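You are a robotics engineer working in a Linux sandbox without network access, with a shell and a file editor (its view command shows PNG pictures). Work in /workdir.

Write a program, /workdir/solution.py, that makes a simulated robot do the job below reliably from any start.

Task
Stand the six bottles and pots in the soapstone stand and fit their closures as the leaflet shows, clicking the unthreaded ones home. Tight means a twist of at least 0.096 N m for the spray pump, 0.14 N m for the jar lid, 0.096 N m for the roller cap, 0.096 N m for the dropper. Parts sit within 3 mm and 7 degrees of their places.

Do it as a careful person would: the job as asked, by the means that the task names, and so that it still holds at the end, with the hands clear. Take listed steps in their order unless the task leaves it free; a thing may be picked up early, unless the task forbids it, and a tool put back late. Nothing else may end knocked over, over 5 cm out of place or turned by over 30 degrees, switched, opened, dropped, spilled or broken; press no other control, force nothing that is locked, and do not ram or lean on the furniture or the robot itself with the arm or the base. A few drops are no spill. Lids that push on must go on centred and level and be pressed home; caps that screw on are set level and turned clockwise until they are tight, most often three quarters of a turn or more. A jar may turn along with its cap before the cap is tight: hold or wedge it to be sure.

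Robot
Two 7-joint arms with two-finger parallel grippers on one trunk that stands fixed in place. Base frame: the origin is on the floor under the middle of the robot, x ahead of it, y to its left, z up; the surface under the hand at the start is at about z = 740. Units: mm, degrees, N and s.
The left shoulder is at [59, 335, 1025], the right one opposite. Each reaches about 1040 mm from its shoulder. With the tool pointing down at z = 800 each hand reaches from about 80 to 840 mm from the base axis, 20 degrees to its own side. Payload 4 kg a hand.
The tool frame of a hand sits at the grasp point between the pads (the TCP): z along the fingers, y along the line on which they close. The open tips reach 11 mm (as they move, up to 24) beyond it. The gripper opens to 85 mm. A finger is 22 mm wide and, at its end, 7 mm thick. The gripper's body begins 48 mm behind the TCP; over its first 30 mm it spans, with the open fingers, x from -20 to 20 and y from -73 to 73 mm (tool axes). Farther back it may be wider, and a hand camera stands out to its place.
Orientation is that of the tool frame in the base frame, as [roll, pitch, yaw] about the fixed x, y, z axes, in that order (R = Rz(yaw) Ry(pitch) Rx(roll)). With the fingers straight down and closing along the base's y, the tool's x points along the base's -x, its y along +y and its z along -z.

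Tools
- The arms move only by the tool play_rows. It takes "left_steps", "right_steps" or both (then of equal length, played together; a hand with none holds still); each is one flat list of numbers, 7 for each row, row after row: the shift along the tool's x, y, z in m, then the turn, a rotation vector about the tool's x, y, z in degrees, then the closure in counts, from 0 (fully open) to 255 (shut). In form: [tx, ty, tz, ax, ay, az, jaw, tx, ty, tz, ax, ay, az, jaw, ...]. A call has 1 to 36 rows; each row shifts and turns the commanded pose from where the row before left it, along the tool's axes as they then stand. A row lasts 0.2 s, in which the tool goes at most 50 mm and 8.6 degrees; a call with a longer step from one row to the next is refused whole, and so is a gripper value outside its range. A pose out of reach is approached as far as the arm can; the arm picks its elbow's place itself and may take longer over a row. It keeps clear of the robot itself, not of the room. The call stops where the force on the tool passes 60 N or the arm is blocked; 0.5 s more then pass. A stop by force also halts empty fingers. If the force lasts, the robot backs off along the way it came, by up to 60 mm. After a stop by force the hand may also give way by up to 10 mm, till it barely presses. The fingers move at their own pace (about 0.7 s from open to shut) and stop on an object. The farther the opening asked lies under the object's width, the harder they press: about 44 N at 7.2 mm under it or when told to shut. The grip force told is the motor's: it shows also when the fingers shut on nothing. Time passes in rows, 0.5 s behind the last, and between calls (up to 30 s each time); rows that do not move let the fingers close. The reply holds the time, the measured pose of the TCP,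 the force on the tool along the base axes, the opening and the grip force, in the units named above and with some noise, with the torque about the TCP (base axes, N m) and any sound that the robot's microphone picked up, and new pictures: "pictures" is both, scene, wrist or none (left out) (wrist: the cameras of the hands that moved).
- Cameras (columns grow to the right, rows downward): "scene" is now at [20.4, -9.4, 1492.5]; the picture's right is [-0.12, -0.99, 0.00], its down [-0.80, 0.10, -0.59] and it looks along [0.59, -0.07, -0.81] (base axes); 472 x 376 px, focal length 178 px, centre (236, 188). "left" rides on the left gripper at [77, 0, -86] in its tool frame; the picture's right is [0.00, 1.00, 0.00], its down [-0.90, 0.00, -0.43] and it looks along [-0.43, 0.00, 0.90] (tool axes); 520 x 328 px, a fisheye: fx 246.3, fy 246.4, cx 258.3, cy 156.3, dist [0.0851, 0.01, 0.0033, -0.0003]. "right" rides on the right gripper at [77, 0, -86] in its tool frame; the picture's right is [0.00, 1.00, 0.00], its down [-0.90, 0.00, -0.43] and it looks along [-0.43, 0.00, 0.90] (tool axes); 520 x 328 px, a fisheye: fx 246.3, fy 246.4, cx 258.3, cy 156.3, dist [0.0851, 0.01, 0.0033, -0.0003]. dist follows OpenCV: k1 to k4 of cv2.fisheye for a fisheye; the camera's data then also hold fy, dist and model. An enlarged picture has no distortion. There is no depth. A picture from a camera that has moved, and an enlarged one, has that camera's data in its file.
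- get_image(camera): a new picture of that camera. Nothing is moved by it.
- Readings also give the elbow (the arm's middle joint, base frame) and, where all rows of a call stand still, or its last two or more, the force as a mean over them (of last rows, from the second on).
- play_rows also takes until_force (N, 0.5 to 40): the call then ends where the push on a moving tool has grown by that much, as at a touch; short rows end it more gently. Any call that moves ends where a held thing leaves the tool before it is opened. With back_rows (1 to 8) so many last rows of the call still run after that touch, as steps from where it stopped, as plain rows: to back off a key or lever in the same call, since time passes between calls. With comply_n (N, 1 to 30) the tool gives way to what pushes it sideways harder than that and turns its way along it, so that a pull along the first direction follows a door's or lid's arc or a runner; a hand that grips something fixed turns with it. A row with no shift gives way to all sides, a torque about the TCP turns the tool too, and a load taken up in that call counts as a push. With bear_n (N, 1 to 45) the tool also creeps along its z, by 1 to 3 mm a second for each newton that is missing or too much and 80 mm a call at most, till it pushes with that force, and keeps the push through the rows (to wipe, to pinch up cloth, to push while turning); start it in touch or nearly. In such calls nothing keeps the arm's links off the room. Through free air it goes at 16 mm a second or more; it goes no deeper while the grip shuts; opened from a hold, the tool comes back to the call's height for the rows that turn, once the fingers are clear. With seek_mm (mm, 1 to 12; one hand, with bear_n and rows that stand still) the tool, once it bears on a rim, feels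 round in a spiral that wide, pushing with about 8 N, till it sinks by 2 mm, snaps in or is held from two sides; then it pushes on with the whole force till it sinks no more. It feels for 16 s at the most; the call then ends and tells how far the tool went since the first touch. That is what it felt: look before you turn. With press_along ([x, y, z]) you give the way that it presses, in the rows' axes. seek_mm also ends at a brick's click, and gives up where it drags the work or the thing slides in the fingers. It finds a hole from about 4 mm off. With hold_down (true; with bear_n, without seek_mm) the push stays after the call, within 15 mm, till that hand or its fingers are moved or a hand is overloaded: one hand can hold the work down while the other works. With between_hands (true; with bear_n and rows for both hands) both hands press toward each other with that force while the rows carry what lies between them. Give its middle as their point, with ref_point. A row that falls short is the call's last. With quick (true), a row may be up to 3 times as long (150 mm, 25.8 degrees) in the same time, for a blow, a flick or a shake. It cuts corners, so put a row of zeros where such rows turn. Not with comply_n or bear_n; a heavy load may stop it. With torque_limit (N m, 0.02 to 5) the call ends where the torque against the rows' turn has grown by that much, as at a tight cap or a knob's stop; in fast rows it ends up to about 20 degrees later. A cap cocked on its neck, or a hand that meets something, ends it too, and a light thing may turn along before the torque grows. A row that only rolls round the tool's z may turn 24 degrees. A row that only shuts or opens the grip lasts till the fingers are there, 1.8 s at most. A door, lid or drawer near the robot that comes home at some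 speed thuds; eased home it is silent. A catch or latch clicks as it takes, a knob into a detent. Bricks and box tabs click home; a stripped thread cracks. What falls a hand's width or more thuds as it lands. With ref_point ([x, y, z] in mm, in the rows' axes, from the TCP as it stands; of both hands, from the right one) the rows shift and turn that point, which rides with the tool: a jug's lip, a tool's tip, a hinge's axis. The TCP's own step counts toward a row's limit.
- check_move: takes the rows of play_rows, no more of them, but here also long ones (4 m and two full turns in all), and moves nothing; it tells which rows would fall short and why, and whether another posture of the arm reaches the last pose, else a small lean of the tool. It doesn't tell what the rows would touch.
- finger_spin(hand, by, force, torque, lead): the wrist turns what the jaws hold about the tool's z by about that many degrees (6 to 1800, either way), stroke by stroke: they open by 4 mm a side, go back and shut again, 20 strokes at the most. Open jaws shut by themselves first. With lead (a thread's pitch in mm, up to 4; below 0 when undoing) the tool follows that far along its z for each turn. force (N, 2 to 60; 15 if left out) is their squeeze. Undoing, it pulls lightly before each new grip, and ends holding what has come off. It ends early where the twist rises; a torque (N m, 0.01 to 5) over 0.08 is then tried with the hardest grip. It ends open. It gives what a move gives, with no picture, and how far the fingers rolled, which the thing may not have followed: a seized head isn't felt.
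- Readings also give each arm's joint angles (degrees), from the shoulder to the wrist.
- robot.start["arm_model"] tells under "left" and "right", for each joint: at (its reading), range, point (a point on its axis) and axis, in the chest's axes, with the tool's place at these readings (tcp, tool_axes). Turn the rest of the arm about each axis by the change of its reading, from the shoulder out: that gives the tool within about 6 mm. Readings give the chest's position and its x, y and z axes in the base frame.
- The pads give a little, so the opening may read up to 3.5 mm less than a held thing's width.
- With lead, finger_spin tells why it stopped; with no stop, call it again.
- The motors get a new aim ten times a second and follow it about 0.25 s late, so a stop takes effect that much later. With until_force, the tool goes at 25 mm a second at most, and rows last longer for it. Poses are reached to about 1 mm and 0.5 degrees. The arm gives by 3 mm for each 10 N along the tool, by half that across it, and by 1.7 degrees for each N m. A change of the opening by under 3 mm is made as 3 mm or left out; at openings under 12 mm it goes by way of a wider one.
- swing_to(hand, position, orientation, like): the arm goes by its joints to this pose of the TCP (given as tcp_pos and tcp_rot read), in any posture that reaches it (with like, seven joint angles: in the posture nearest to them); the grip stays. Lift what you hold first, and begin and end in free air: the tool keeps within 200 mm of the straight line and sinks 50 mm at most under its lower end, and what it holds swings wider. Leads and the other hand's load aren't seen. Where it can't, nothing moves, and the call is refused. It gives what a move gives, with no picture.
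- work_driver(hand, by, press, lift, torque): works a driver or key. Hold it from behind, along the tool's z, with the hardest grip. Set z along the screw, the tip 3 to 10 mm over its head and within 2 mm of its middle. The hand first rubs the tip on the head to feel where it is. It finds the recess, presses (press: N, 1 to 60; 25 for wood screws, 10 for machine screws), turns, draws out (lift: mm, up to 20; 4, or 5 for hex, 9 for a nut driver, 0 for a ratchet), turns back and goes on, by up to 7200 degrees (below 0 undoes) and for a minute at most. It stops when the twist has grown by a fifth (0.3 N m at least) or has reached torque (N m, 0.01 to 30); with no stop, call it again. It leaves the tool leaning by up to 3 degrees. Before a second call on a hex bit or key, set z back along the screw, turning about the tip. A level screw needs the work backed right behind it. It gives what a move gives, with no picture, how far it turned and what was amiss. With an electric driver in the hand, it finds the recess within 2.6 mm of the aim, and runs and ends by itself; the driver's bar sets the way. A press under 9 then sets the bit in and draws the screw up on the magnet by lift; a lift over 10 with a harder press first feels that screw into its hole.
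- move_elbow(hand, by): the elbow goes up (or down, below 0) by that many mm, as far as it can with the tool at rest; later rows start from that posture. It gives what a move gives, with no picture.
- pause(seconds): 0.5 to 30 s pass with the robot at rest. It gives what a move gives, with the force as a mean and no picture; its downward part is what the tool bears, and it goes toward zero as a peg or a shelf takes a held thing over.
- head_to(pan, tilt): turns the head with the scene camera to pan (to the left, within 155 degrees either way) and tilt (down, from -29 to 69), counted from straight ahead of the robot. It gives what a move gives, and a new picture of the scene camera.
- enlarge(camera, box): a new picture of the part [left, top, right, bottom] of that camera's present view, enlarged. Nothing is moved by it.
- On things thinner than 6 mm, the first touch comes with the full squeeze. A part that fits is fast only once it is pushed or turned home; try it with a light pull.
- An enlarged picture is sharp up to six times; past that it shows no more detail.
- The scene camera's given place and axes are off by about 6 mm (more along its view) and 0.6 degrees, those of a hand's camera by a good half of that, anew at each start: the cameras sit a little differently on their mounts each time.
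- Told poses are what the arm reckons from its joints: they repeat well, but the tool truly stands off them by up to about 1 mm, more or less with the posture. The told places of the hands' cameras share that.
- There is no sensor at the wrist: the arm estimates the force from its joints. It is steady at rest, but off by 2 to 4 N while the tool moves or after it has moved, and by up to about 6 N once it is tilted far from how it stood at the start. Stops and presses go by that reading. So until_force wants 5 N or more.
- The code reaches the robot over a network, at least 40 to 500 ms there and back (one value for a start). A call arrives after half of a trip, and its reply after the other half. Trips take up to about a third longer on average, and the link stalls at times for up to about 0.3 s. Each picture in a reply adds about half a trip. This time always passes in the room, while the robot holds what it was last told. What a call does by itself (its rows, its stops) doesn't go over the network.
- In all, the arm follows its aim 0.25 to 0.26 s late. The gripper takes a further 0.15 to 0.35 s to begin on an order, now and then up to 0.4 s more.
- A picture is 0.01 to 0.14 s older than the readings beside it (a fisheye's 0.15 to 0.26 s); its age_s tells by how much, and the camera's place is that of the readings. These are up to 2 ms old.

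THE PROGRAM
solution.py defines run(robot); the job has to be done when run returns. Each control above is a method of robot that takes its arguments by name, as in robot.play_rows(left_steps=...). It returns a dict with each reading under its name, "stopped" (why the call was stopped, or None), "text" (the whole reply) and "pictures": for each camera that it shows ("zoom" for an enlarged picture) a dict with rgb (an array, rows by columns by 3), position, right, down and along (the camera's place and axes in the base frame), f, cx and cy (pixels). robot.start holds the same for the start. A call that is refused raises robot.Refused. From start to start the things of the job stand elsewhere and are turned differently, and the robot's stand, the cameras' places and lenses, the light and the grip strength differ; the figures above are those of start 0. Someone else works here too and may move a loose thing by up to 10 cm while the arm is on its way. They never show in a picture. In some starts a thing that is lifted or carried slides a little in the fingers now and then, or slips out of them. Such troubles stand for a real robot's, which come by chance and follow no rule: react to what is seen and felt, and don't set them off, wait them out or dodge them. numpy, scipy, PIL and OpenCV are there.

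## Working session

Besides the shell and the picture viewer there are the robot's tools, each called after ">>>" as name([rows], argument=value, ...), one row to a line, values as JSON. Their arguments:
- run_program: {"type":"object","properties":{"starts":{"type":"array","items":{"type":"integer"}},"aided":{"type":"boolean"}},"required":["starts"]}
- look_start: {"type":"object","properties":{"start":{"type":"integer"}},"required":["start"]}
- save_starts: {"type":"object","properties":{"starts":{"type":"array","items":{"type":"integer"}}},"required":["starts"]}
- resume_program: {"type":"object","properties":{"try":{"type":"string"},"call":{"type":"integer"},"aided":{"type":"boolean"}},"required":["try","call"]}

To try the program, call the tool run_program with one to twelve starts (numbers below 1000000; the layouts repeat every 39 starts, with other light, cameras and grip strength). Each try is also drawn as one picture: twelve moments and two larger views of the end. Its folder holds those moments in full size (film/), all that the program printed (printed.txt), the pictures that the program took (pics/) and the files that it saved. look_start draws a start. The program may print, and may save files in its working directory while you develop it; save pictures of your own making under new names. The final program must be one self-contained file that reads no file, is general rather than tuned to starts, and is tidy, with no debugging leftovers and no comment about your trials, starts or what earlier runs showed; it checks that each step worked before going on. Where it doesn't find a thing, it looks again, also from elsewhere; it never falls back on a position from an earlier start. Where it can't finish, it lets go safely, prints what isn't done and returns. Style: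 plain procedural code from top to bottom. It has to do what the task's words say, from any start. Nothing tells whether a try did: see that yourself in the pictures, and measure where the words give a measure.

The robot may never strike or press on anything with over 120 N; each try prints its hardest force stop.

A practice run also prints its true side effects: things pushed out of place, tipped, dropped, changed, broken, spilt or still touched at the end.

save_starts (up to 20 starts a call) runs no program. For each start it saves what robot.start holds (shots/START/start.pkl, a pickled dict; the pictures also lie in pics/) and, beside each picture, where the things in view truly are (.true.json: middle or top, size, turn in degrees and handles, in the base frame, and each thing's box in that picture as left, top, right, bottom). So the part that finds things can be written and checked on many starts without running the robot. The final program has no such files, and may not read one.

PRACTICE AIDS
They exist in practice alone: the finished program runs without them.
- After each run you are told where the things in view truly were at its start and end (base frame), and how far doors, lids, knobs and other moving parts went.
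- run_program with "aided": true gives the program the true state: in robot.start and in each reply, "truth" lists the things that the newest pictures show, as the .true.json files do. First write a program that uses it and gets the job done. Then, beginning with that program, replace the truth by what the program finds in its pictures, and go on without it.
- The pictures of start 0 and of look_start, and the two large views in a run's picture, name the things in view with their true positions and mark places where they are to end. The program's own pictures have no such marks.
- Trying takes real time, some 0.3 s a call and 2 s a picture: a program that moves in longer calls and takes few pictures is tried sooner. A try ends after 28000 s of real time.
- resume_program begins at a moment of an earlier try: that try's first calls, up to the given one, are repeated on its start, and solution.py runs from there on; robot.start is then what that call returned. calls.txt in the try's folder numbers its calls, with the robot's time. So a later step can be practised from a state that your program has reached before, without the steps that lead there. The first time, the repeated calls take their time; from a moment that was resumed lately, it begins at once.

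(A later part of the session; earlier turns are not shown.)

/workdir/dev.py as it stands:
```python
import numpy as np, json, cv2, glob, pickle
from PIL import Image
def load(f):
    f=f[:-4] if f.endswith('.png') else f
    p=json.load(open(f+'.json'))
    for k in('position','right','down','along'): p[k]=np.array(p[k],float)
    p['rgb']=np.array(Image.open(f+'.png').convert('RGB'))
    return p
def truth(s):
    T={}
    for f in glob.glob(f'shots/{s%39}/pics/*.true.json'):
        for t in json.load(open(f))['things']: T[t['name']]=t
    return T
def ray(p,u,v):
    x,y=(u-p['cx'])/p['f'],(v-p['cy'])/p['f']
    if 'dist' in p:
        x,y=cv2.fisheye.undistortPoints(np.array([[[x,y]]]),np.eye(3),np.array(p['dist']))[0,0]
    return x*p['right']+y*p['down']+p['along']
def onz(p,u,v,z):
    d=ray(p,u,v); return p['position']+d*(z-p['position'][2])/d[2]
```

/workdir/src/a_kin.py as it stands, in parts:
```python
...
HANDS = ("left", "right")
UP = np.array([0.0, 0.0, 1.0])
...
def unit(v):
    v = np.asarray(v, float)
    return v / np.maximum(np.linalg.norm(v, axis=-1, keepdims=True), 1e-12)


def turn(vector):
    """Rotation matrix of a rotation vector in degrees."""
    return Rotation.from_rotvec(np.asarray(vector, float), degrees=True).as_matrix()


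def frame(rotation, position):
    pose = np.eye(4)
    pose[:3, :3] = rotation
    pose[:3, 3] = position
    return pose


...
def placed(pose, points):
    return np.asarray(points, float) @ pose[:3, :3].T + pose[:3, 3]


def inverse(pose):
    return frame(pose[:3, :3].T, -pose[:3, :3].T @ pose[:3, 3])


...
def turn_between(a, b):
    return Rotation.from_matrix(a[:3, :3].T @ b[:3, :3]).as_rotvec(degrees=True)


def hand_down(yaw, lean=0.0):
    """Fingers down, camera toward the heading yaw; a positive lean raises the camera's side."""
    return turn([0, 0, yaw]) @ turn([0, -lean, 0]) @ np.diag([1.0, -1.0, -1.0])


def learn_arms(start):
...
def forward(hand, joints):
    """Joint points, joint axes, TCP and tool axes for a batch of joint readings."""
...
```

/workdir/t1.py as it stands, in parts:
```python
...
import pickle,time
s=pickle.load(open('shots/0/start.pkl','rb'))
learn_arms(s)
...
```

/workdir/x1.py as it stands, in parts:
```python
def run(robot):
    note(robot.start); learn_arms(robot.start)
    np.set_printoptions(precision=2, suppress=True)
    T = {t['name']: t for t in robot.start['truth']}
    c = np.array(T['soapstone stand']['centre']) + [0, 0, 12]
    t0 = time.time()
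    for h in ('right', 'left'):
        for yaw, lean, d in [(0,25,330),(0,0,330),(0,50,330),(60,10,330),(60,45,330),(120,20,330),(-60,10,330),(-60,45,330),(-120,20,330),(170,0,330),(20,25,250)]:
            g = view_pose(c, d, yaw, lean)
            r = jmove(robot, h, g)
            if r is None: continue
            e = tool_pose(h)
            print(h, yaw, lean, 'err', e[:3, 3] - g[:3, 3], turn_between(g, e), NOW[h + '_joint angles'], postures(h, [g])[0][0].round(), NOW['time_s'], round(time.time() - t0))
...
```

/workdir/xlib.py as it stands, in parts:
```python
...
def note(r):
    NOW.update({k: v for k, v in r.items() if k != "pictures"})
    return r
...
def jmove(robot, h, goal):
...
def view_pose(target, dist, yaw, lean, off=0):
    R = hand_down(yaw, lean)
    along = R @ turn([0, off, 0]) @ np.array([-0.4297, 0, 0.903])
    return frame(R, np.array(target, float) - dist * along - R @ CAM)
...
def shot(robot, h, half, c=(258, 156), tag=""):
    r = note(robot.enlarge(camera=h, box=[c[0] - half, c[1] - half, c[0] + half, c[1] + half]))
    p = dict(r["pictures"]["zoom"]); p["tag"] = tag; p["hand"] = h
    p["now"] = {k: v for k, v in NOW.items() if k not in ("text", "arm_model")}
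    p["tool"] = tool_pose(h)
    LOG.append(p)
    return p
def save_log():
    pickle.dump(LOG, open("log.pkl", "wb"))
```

View /tmp/a.png

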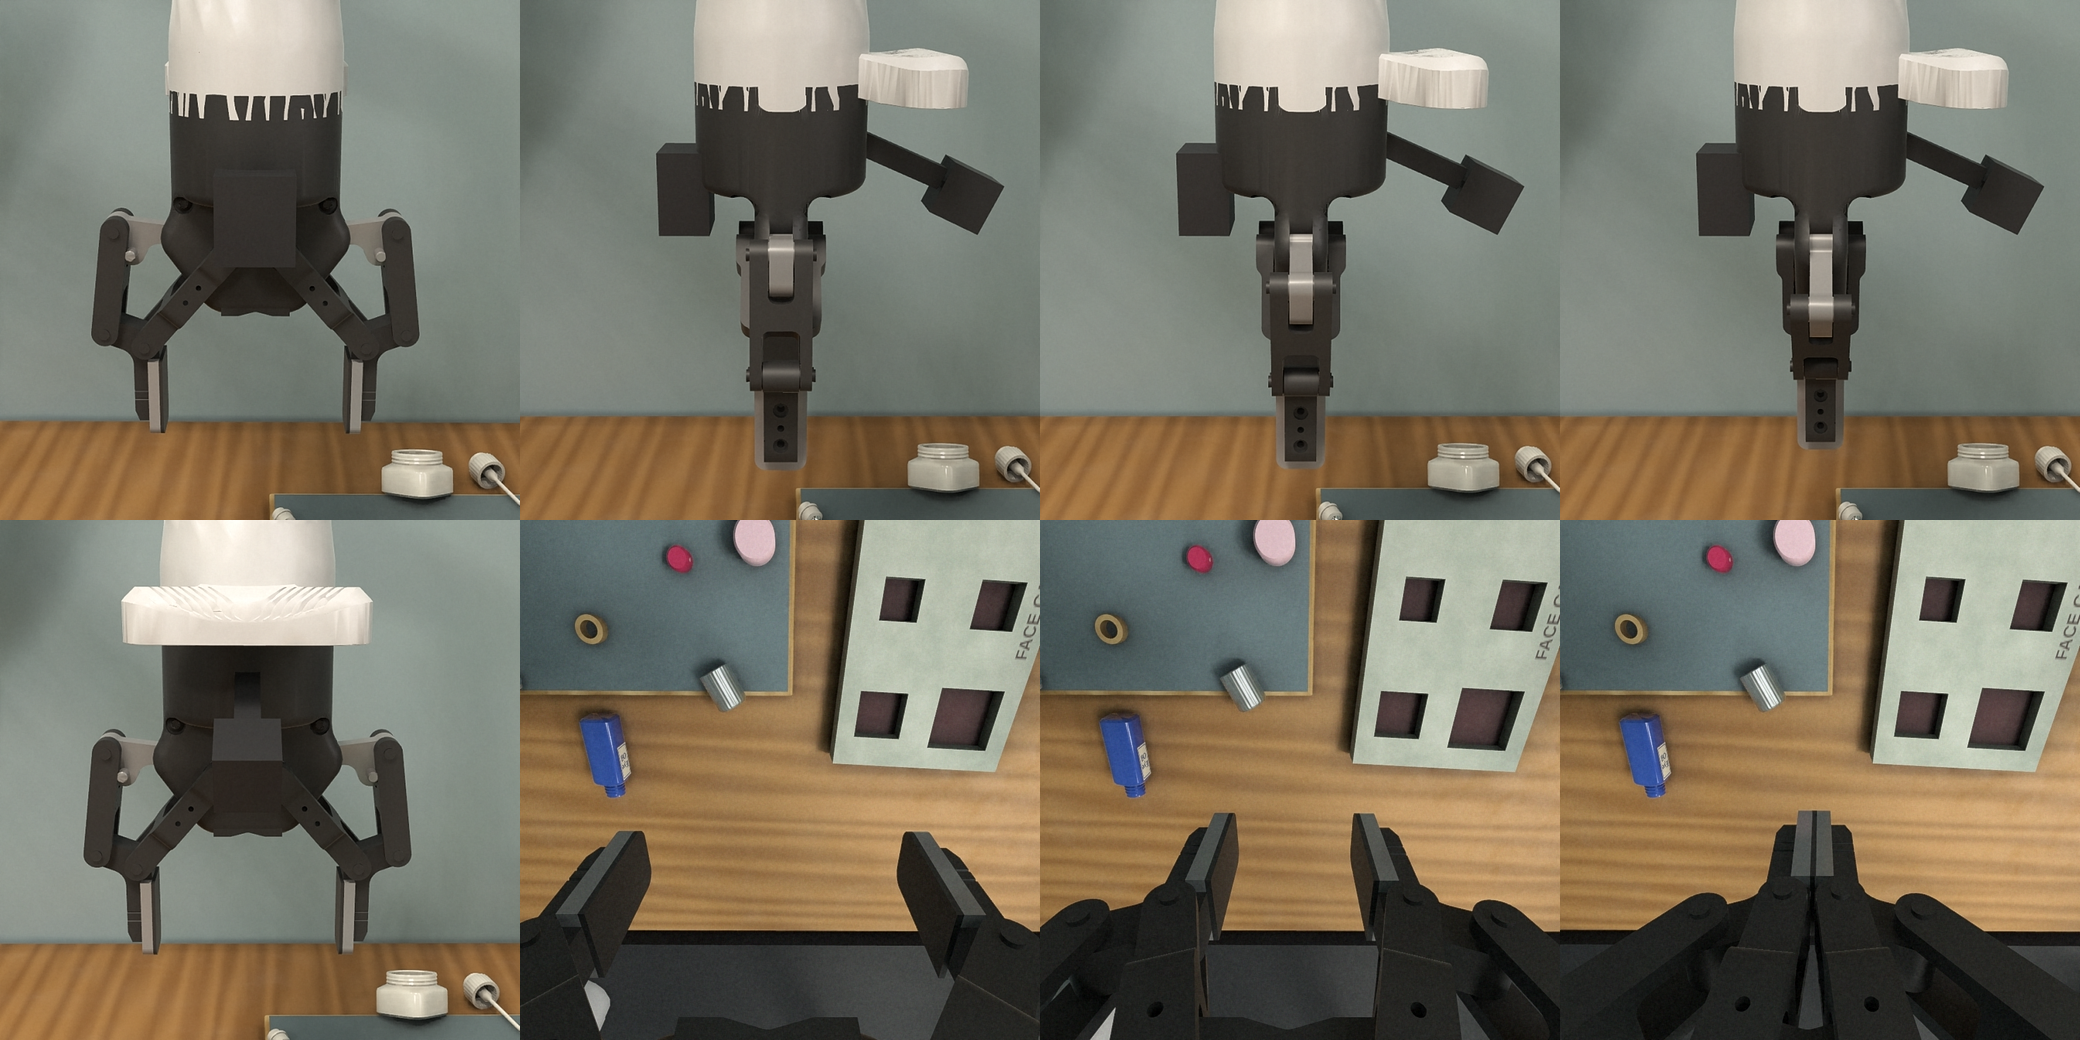

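```bash
cd /workdir; cat >> dev.py <<'EOF'
def proj(p,P):
    P=np.asarray(P,float)-p['position']; z=P@p['along']
    return np.stack([p['cx']+p['f']*(P@p['right'])/z,p['cy']+p['f']*(P@p['down'])/z],-1)
def ortho(p,origin,ex,ey,xr,yr,s=4,grid=10,lab=2,col=(255,255,0),gam=1.0):
    X,Y=np.meshgrid(np.arange(xr[0],xr[1],1/s),np.arange(yr[0],yr[1],1/s))
    uv=proj(p,np.array(origin)+X[...,None]*ex+Y[...,None]*ey)-0.5
    o=cv2.remap(p['rgb'],uv[...,0].astype('f'),uv[...,1].astype('f'),cv2.INTER_CUBIC)
    o=(255*(o/255.)**gam).astype('u1')
    if grid:
      for x in range(-300,300,grid):
        if xr[0]<=x<xr[1]:
            o[::6,int((x-xr[0])*s)]=col
            if x%(grid*lab)==0: cv2.putText(o,str(x),(int((x-xr[0])*s)+1,10),0,0.35,col)
        if yr[0]<=x<yr[1]:
            o[int((x-yr[0])*s),::6]=col
            if x%(grid*lab)==0: cv2.putText(o,str(x),(0,int((x-yr[0])*s)-1),0,0.35,col)
    return o
def tile(ims,cols,out='/tmp/a.png'):
    w=max(i.shape[1] for i in ims);h=max(i.shape[0] for i in ims)
    M=np.zeros((h*((len(ims)+cols-1)//cols),w*cols,3),'u1')
    for k,i in enumerate(ims): M[h*(k//cols):h*(k//cols)+i.shape[0],w*(k%cols):w*(k%cols)+i.shape[1]]=i
    Image.fromarray(M).save(out)
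EOF
python3 -c "
from dev import *
from scipy.spatial.transform import Rotation as Ro
L=pickle.load(open('runs/006_start0/log.pkl','rb'))
G=[p for p in L if p['tag']=='grip']
ims=[]
for i,ax in [(0,1),(1,0),(4,1)]:
    p=G[i];R=Ro.from_euler('xyz',p['now']['left_tcp_rot'],degrees=True).as_matrix();t=p['now']['left_tcp_pos']
    ims.append(ortho(p,t,R[:,ax],R[:,2],(-80,110),(-190,30),s=3.4,gam=0.6))
tile(ims,3)
"
```

```text
(no output)
```

View /tmp/a.png

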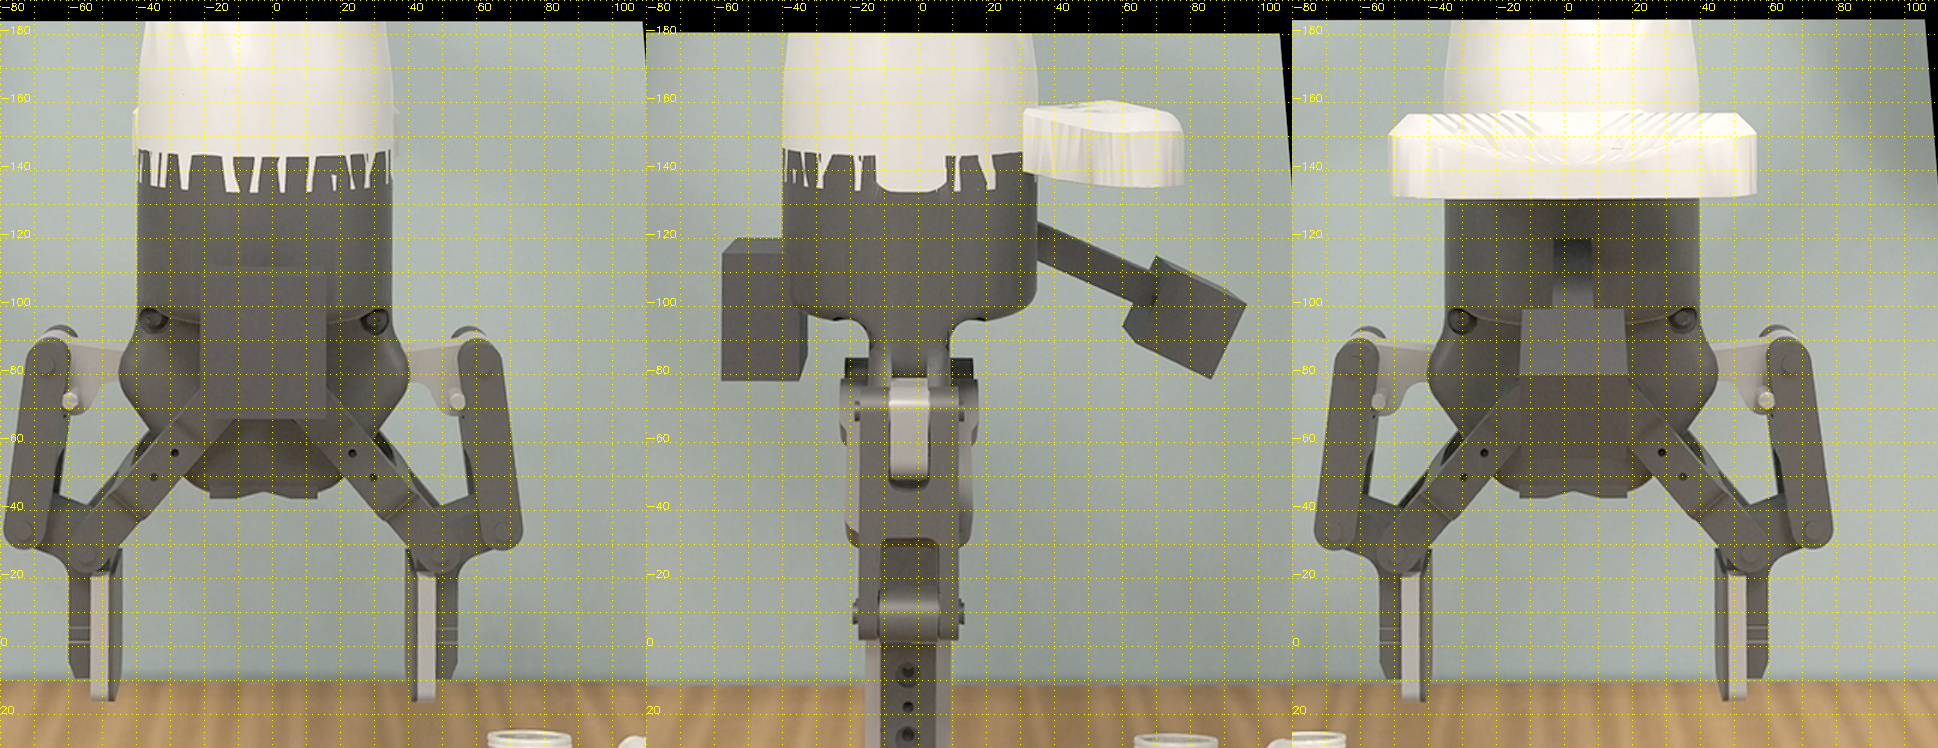

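```bash
cd /workdir; python3 -c "
from dev import *
L=pickle.load(open('runs/006_start0/log.pkl','rb'))
G=[p for p in L if p['tag']=='stand']
a=np.radians(-3);ex=np.array([np.cos(a),np.sin(a),0]);ey=np.array([np.sin(a),-np.cos(a),0])
ims=[ortho(G[i],[531,-63,763],ex,ey,(-135,135),(-80,80),s=3.5,col=(255,0,0)) for i in (0,11,4,7)]
tile(ims,2)
"
```

```text
(no output)
```

View /tmp/a.png

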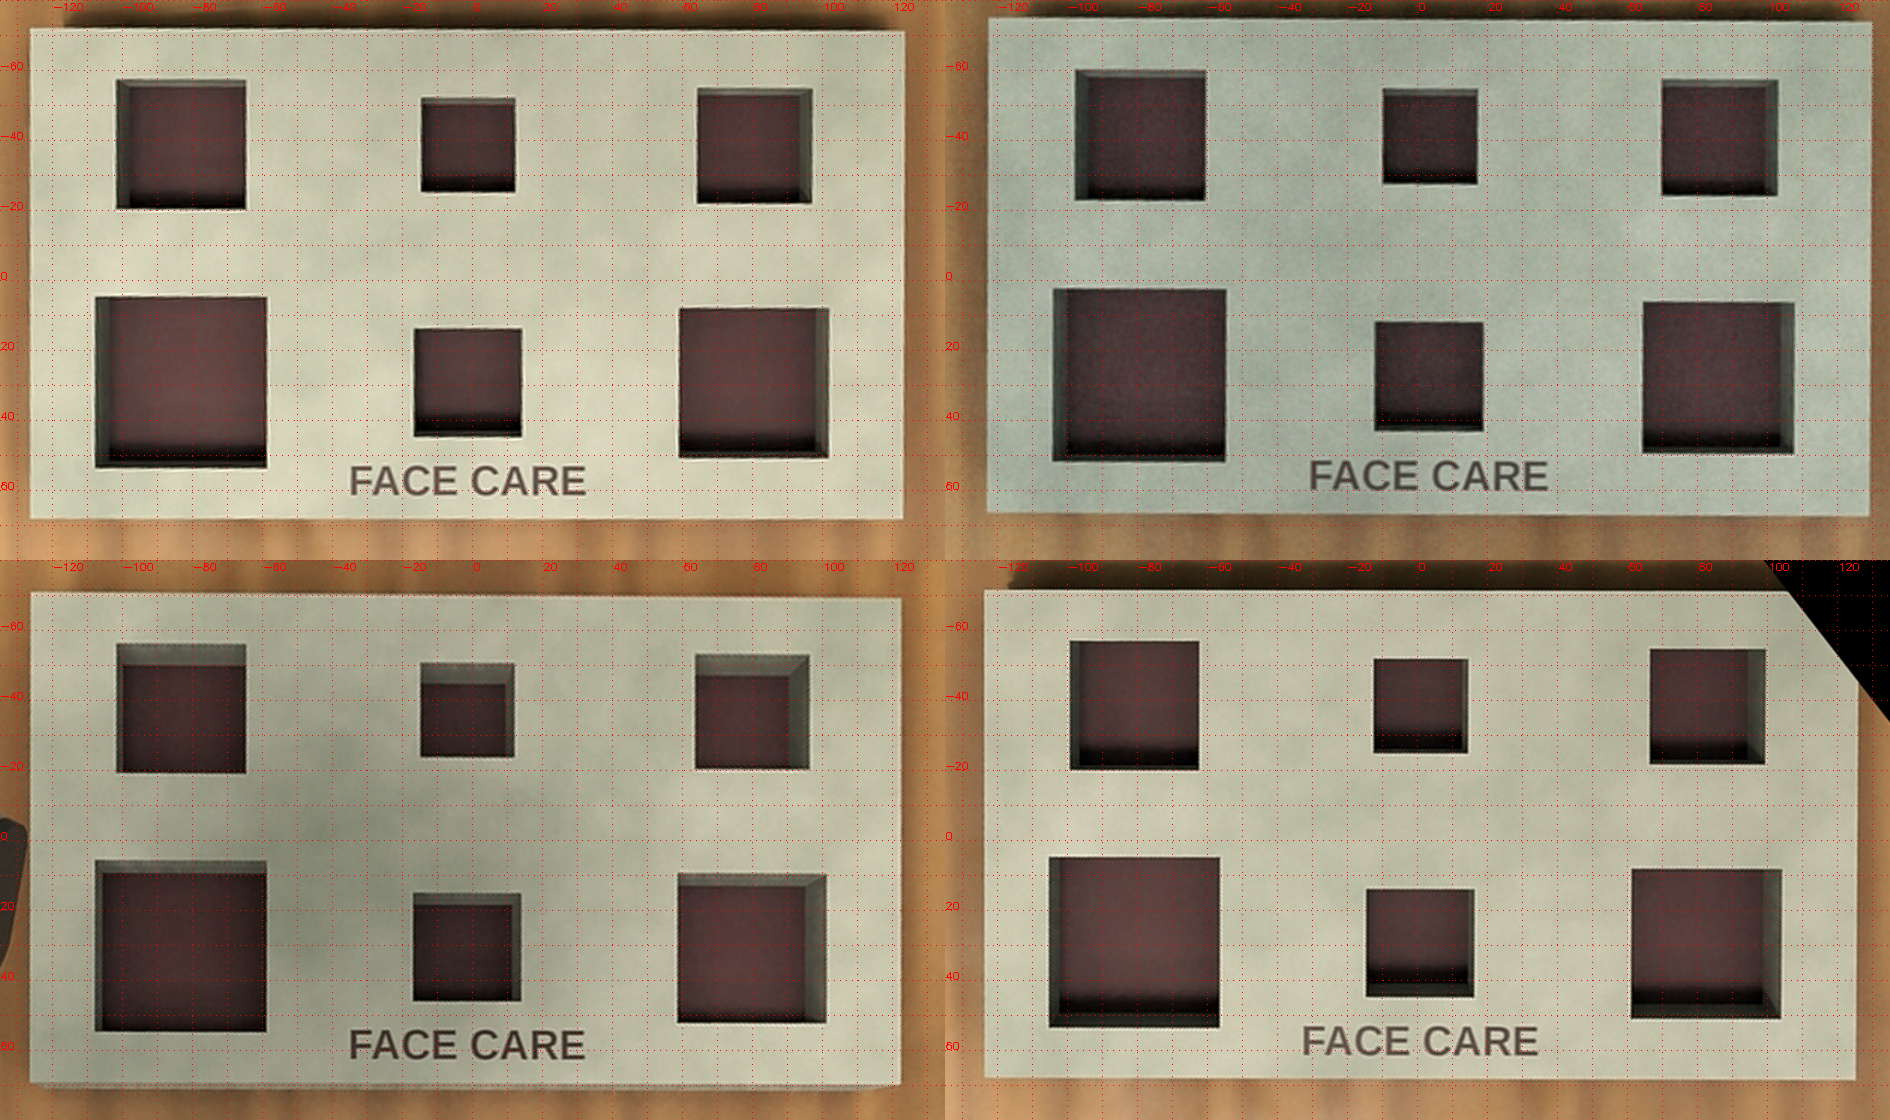

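```bash
cd /workdir; cat > t2.py <<'EOF'
exec(open('src/a_kin.py').read())
from dev import *
np.set_printoptions(precision=2,suppress=True,linewidth=160)
L=pickle.load(open('runs/006_start0/log.pkl','rb'))
G=[p for p in L if p['tag']=='stand']
def campose(p):
    R=np.stack([p['right'],p['down'],p['along']],1);u,_,vt=np.linalg.svd(R)
    return frame(u@vt,p['position'])
def pr(p,C,P):
    Q=(P-C[:3,3])@C[:3,:3]
    return np.array([p['cx'],p['cy']])+p['f']*Q[:,:2]/Q[:,2:]
g0=np.array([-82,38,37, 0,38,27, 82,38,33, -82,-30,49, 0,-30,31, 82,-30,43.,140])
def model(g):
    P=[];N=[]
    sq=[(*g[3*i:3*i+2],g[3*i+2]/2,g[3*i+2]/2,-1) for i in range(6)]+[(0,0,125,g[18]/2,1)]
    for x,y,a,b,s in sq:
        t=np.linspace(-.85,.85,8 if s<0 else 20)
        for nx,ny in((1,0),(-1,0),(0,1),(0,-1)):
            P+=[(x+(nx if nx else k)*a,y+(ny if ny else k)*b,0) for k in t];N+=[(nx*s,ny*s,0)]*len(t)
    return np.array(P),np.array(N,float)
def search(p,C,P,N,rng):
    uv=pr(p,C,P);T=np.cross(N,UP);t=unit(pr(p,C,P+T)-uv);n=np.c_[t[:,1],-t[:,0]];n*=np.sign(((pr(p,C,P+N)-uv)*n).sum(1))[:,None]
    s=np.arange(-rng,rng+.01,.5)
    im=cv2.GaussianBlur(p['rgb'][...,2].astype('f'),(0,0),.7)
    im=(im/255)**GAM
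    q=uv[:,None]+s[:,None]*n[:,None]-.5
    pf=cv2.remap(im,q[...,0].astype('f'),q[...,1].astype('f'),cv2.INTER_CUBIC)
    d=pf[:,:-2]-pf[:,2:];k=d[:,1:-1].argmax(1)+1;i=np.arange(len(k))
    a,b,c=d[i,k-1],d[i,k],d[i,k+1]
    o=s[k+1]+.5*.5*(a-c)/(a-2*b+c-1e-9)
    return uv+o[:,None]*n,n,(b>.03)&(np.abs(uv-260).max(1)<250)
import sys
GAM=float(sys.argv[1])
S0=frame(turn([0,0,-3]),[531,-63,763])
def d6(x): return frame(turn(x[3:]),x[:3])
res=[];obs=[]
for p in G:
    C=campose(p);x=np.zeros(6);P,N=model(g0)
    for rng in(12,4,2.5):
        S=S0@d6(x);m,n,ok=search(p,C,placed(S,P),N@S[:3,:3].T,rng)
        r=optimize.least_squares(lambda x:(((pr(p,C,placed(S0@d6(x),P))-m)*n).sum(1))[ok],x,loss='cauchy',f_scale=.3);x=r.x
    res.append(x);obs.append((m,n,ok))
def f(v):
    P,_=model(v[:19])
    return np.concatenate([(((pr(p,campose(p),placed(S0@d6(v[19+6*i:25+6*i]),P))-o[0])*o[1]).sum(1))[o[2]] for i,(p,o) in enumerate(zip(G,obs))])
r=optimize.least_squares(f,np.r_[g0,np.ravel(res)],loss='cauchy',f_scale=.3,max_nfev=6)
print(r.x[:18].reshape(6,3),r.x[18],np.median(np.abs(r.fun)))
X=r.x[19:].reshape(-1,6)
P,_=model(r.x[:19])
for h in HANDS:
    I=[i for i,p in enumerate(G) if p['hand']==h]
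    def f(v):
        S=S0@d6([v[6],v[7],v[8],0,0,v[9]])
        return np.concatenate([(((pr(G[i],campose(G[i])@d6(v[:6]),placed(S,P))-obs[i][0])*obs[i][1]).sum(1))[obs[i][2]] for i in I])
    v=optimize.least_squares(f,np.zeros(10),loss='soft_l1').x
    print(h,v)
    S=S0@d6([v[6],v[7],v[8],0,0,v[9]])
    for i in I:
        C=campose(G[i]);Si=C@d6(v[:6])@inverse(C)@S0@d6(X[i])
        print('  ',Si[:3,3]-S[:3,3],turn_between(S,Si),np.array(G[i]['now'][h+'_joint angles']).round())
EOF
python3 t2.py 1.0; python3 t2.py 2.2 | head -7
```

```text
[[-81.96  37.23  37.  ]
 [ -0.01  37.22  26.98]
 [ 81.96  37.22  33.01]
 [-81.99 -30.76  49.01]
 [ -0.01 -30.76  31.  ]
 [ 81.98 -30.77  43.02]] 139.64521242550163 0.04969131228747753
left [ 2.01  3.16  3.03  0.11  0.03  0.29  0.33  0.43  0.05 -0.49]
   [0.58 0.75 0.04] [ 0.26 -0.01 -0.04] [ 61.  30.  15.  83.  14.  51. -57.]
   [-0.23 -0.6   0.48] [-0.13 -0.01 -0.02] [ 37.  56.   4.  29.  -4.  94. -35.]
   [ 0.05  0.06 -0.05] [0.4  0.09 0.12] [ 104.   35.   44.  112.   49.   31. -110.]
   [ 0.37  1.33 -0.  ] [0.12 0.06 0.01] [ 51.  47.  23.  49.  -7.  87. -94.]
   [-0.11 -0.39  0.52] [-0.15  0.14 -0.1 ] [35. 42. -9. 58.  3. 71. 19.]
   [-0.7  -0.18 -1.13] [ 0.3  -0.07  0.02] [-21.  30. -56. 122. -34.   2.  71.]
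   [ 0.04 -0.27 -0.64] [0.15 0.13 0.06] [ 16.  48. -30.  54.   2.  80.  82.]
   [ 0.32 -0.59  0.6 ] [0.19 0.04 0.12] [ 25.  42. -39.  66.  25.  80. 130.]
   [-0.09 -0.2  -0.11] [ 0.18 -0.02 -0.03] [ 68.  43.  24.  79.   9.  52. -76.]
right [ 0.51  0.06 -0.07  0.1   0.3   1.13 -0.43 -0.51 -0.5  -1.25]
   [-0.32 -0.2   0.25] [0.13 0.24 0.02] [ 48.  19.  10. 102.  19.  41. -51.]
   [-0.11  2.5   0.03] [-0.03  0.25 -0.02] [ 27.  43.   2.  55.  -1.  82. -26.]
   [-0.77 -0.38 -0.69] [0.56 0.44 0.1 ] [  99.   22.   41.  133.   83.   29. -139.]
   [-0.15  0.28 -0.29] [-0.21 -0.03 -0.14] [ 22.  32. -10.  76.   1.  64.  30.]
   [ 1.25  0.27 -0.12] [0.11 0.63 0.  ] [-40.  24. -49. 126. -59.  22. 111.]
   [0.12 0.65 0.19] [-0.11 -0.08 -0.08] [  3.  40. -28.  68.  -2.  77.  95.]
   [ 0.43 -0.79 -1.27] [-0.02  0.28  0.2 ] [ 47.  36.  27.  72.  -6.  75. -83.]
   [-0.04 -0.25  0.08] [ 0.4  -0.16 -0.01] [  69.   50.   34.   62.    9.   87. -103.]
   [ 0.09 -0.84 -0.63] [ 0.08  0.05 -0.26] [  46.   54.   38.   40.  -17.  108. -141.]
   [0.65 0.09 1.3 ] [ 0.24 -0.22  0.31] [ 14.  32. -34.  82.  18.  72. 121.]
   [-0.2  -0.12  0.01] [-0.06  0.27  0.01] [ 42.  24.  11. 113.   3.  19. -15.]
[[-81.98  37.81  37.38]
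 [ -0.02  37.84  27.35]
 [ 81.93  37.82  33.39]
 [-82.06 -30.03  49.35]
 [ -0.02 -30.05  31.36]
 [ 82.02 -30.06  43.38]] 140.05841353598706 0.11246029772504595
left [ 1.63  3.09  2.66  0.1   0.09  0.27  0.33 -0.04  0.03 -0.48]
```

```bash
cd /workdir; cat > t3.py <<'EOF'
import sys
src=open('t2.py').read().split('import sys')[0].replace('006_start0',sys.argv[1])
exec(src)
GAM=1
st=int(sys.argv[1].split('start')[1]);T=truth(st)['soapstone stand']
learn_arms(pickle.load(open('shots/0/start.pkl','rb')))
g0=np.array([-82,38,37, 0,38,27, 82,38,33, -82,-30,49, 0,-30,31, 82,-30,43.,140])
S0=frame(turn([0,0,T['yaw']]),[*T['centre'][:2],763])
def d6(x): return frame(turn(x[3:]),x[:3])
P,N=model(g0);P=P[:192];N=N[:192]
obs=[];X=[]
for p in G:
    C=campose(p);x=np.zeros(6)
    for rng in(12,4,2.5):
        S=S0@d6(x);m,n,ok=search(p,C,placed(S,P),N@S[:3,:3].T,rng)
        r=optimize.least_squares(lambda x:(((pr(p,C,placed(S0@d6(x),P))-m)*n).sum(1))[ok],x,loss='cauchy',f_scale=.3);x=r.x
    X.append(x);obs.append((m,n,ok))
def corr(h,p,dq):
    q=np.array(p['now'][h+'_joint angles'])
    _,_,t,R=forward(h,np.array([q,q+dq]))
    return frame(R[1],t[1])@inverse(frame(R[0],t[0]))
for h in HANDS:
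  I=[i for i,p in enumerate(G) if p['hand']==h]
  if not I: continue
  for w in (1e3,.3):
    def f(v):
        S=S0@d6([v[6],v[7],v[8],0,0,v[9]])
        return np.concatenate([(((pr(G[i],corr(h,G[i],v[10:])@campose(G[i])@d6(v[:6]),placed(S,P))-obs[i][0])*obs[i][1]).sum(1))[obs[i][2]] for i in I]+[v[10:]*w*30])
    r=optimize.least_squares(f,np.zeros(17),loss='soft_l1',f_scale=.2);v=r.x
    print(h,v,np.median(np.abs(r.fun)))
    S=S0@d6([v[6],v[7],v[8],0,0,v[9]])
    E=[]
    for i in I:
        C=campose(G[i]);Si=corr(h,G[i],v[10:])@C@d6(v[:6])@inverse(C)@S0@d6(X[i])
        E.append(np.r_[Si[:3,3]-S[:3,3],turn_between(S,Si)])
        if w<1 and len(sys.argv)>2: print('  ',E[-1],np.array(G[i]['now'][h+'_joint angles']).round())
    print('   rms',np.sqrt(np.mean(np.square(E),0)))
EOF
python3 t3.py 006_start0 v
```

```text
left [ 2.14  2.95  2.71  0.09  0.02 -0.31  0.37 -0.52  0.16  0.08 -0.   -0.   -0.   -0.    0.   -0.   -0.  ] 0.45309376758585984
   rms [0.37 0.66 0.51 0.11 0.09 0.06]
left [ 1.6   2.23  1.53 -0.08  0.11 -0.05  0.14 -1.82  1.49 -0.15 -0.    0.11 -0.06 -0.23 -0.08  0.13  0.  ] 0.23393794401255458
   [ 0.47  0.81  0.05 -0.02  0.2  -0.06] [ 61.  30.  15.  83.  14.  51. -57.]
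   [-0.09 -0.31  0.42 -0.23  0.25 -0.08] [ 37.  56.   4.  29.  -4.  94. -35.]
   [-0.06 -0.04  0.25  0.08  0.19  0.04] [ 104.   35.   44.  112.   49.   31. -110.]
   [ 0.15  1.53 -0.12 -0.19  0.19 -0.07] [ 51.  47.  23.  49.  -7.  87. -94.]
   [-0.07 -0.46  0.63 -0.15  0.29 -0.12] [35. 42. -9. 58.  3. 71. 19.]
   [ 0.03  0.03 -0.    0.07  0.23 -0.03] [-21.  30. -56. 122. -34.   2.  71.]
   [ 0.23  0.05 -0.24  0.15  0.18  0.06] [ 16.  48. -30.  54.   2.  80.  82.]
   [-0.22 -0.01  0.59 -0.08 -0.01  0.16] [ 25.  42. -39.  66.  25.  80. 130.]
   [-0.06 -0.04 -0.31 -0.08  0.17 -0.06] [ 68.  43.  24.  79.   9.  52. -76.]
   rms [0.2  0.61 0.36 0.13 0.2  0.08]
right [ 0.81 -0.64 -0.54 -0.03  0.25  0.97 -0.47 -1.37 -0.19 -1.1  -0.   -0.    0.   -0.    0.    0.   -0.  ] 0.5639677115105481
   rms [0.52 0.9  0.63 0.26 0.36 0.14]
right [-0.18 -0.11 -0.89  0.06  0.45  1.43  0.8  -3.74  1.22 -1.85 -0.   -0.12  0.28 -0.01  0.    0.12 -0.01] 0.3751567929220647
   [-0.14 -0.53  0.51 -0.2   0.18  0.01] [ 48.  19.  10. 102.  19.  41. -51.]
   [ 0.05  2.31  0.24 -0.51  0.15  0.17] [ 27.  43.   2.  55.  -1.  82. -26.]
   [-0.1  -0.    0.17  0.59  0.34  0.04] [  99.   22.   41.  133.   83.   29. -139.]
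   [-0.01  0.04 -0.29 -0.57 -0.34 -0.01] [ 22.  32. -10.  76.   1.  64.  30.]
   [ 0.82  0.36 -1.52 -0.1   0.62  0.08] [-40.  24. -49. 126. -59.  22. 111.]
   [-0.11  0.32 -0.47 -0.4  -0.29  0.05] [  3.  40. -28.  68.  -2.  77.  95.]
   [ 0.34 -0.72 -0.7  -0.23  0.38  0.3 ] [ 47.  36.  27.  72.  -6.  75. -83.]
   [ 0.01  0.47  1.36  0.25 -0.29  0.02] [  69.   50.   34.   62.    9.   87. -103.]
   [-0.2  -0.17  0.25  0.06  0.02 -0.14] [  46.   54.   38.   40.  -17.  108. -141.]
   [ 0.52 -0.37  0.97  0.25 -0.39  0.45] [ 14.  32. -34.  82.  18.  72. 121.]
   [ 0.01 -0.02  0.15 -0.37  0.16  0.04] [ 42.  24.  11. 113.   3.  19. -15.]
   rms [0.32 0.78 0.76 0.37 0.32 0.18]
```

```bash
cd /workdir; cat > x2.py <<'EOF'
def run(robot):
    note(robot.start); learn_arms(robot.start)
    T = {t['name']: t for t in robot.start['truth']}
    c = np.array(T['soapstone stand']['centre']) + [0, 0, 12]
    jmove(robot, 'left', frame(hand_down(60), [380, 330, 1000]))
    for h in ('right', 'left'):
        s = 1 if h == 'right' else -1
        for yaw, lean, d in [(0,25,330),(0,0,330),(0,50,330),(60,10,330),(60,45,330),(120,20,330),(170,0,330),(20,25,250),(-60,10,330),(-120,10,330),(-20,25,420)]:
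            g = view_pose(c, d, yaw*s, lean)
            if jmove(robot, h, g) is None: continue
            note(robot.pause(seconds=0.5))
            shot(robot, h, 110, tag='stand')
        for n, t in T.items():
            if n == 'soapstone stand': continue
            p = np.array(t['centre'])
            if (p[1] < -200) != (h == 'right'): continue
            for yaw, lean in ([(0, 25), (0, 70), (50, 65)] if h == 'left' else [(0, 25), (10, 70), (-50, 65)]):
                if jmove(robot, h, view_pose(p, 250, yaw, lean)) is None: continue
                note(robot.pause(seconds=0.5))
                shot(robot, h, 55 if t['size'][2] > 60 else 40, tag=n)
        if h == 'right':
            for p in ([650, -400, 755], [480, -350, 755]):
                for yaw, lean in [(0, 25), (10, 60), (-50, 60)]:
                    if jmove(robot, h, view_pose(p, 280, yaw, lean)) is None: continue
                    note(robot.pause(seconds=0.5))
                    for cx in (218, 298):
                        for cy in (100, 180): shot(robot, h, 45, (cx, cy), tag='area')
            jmove(robot, h, frame(hand_down(0), [400, -450, 1000]))
    save_log()
EOF
cat src/a_kin.py xlib.py x2.py > solution.py
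```

```text
(no output)
```

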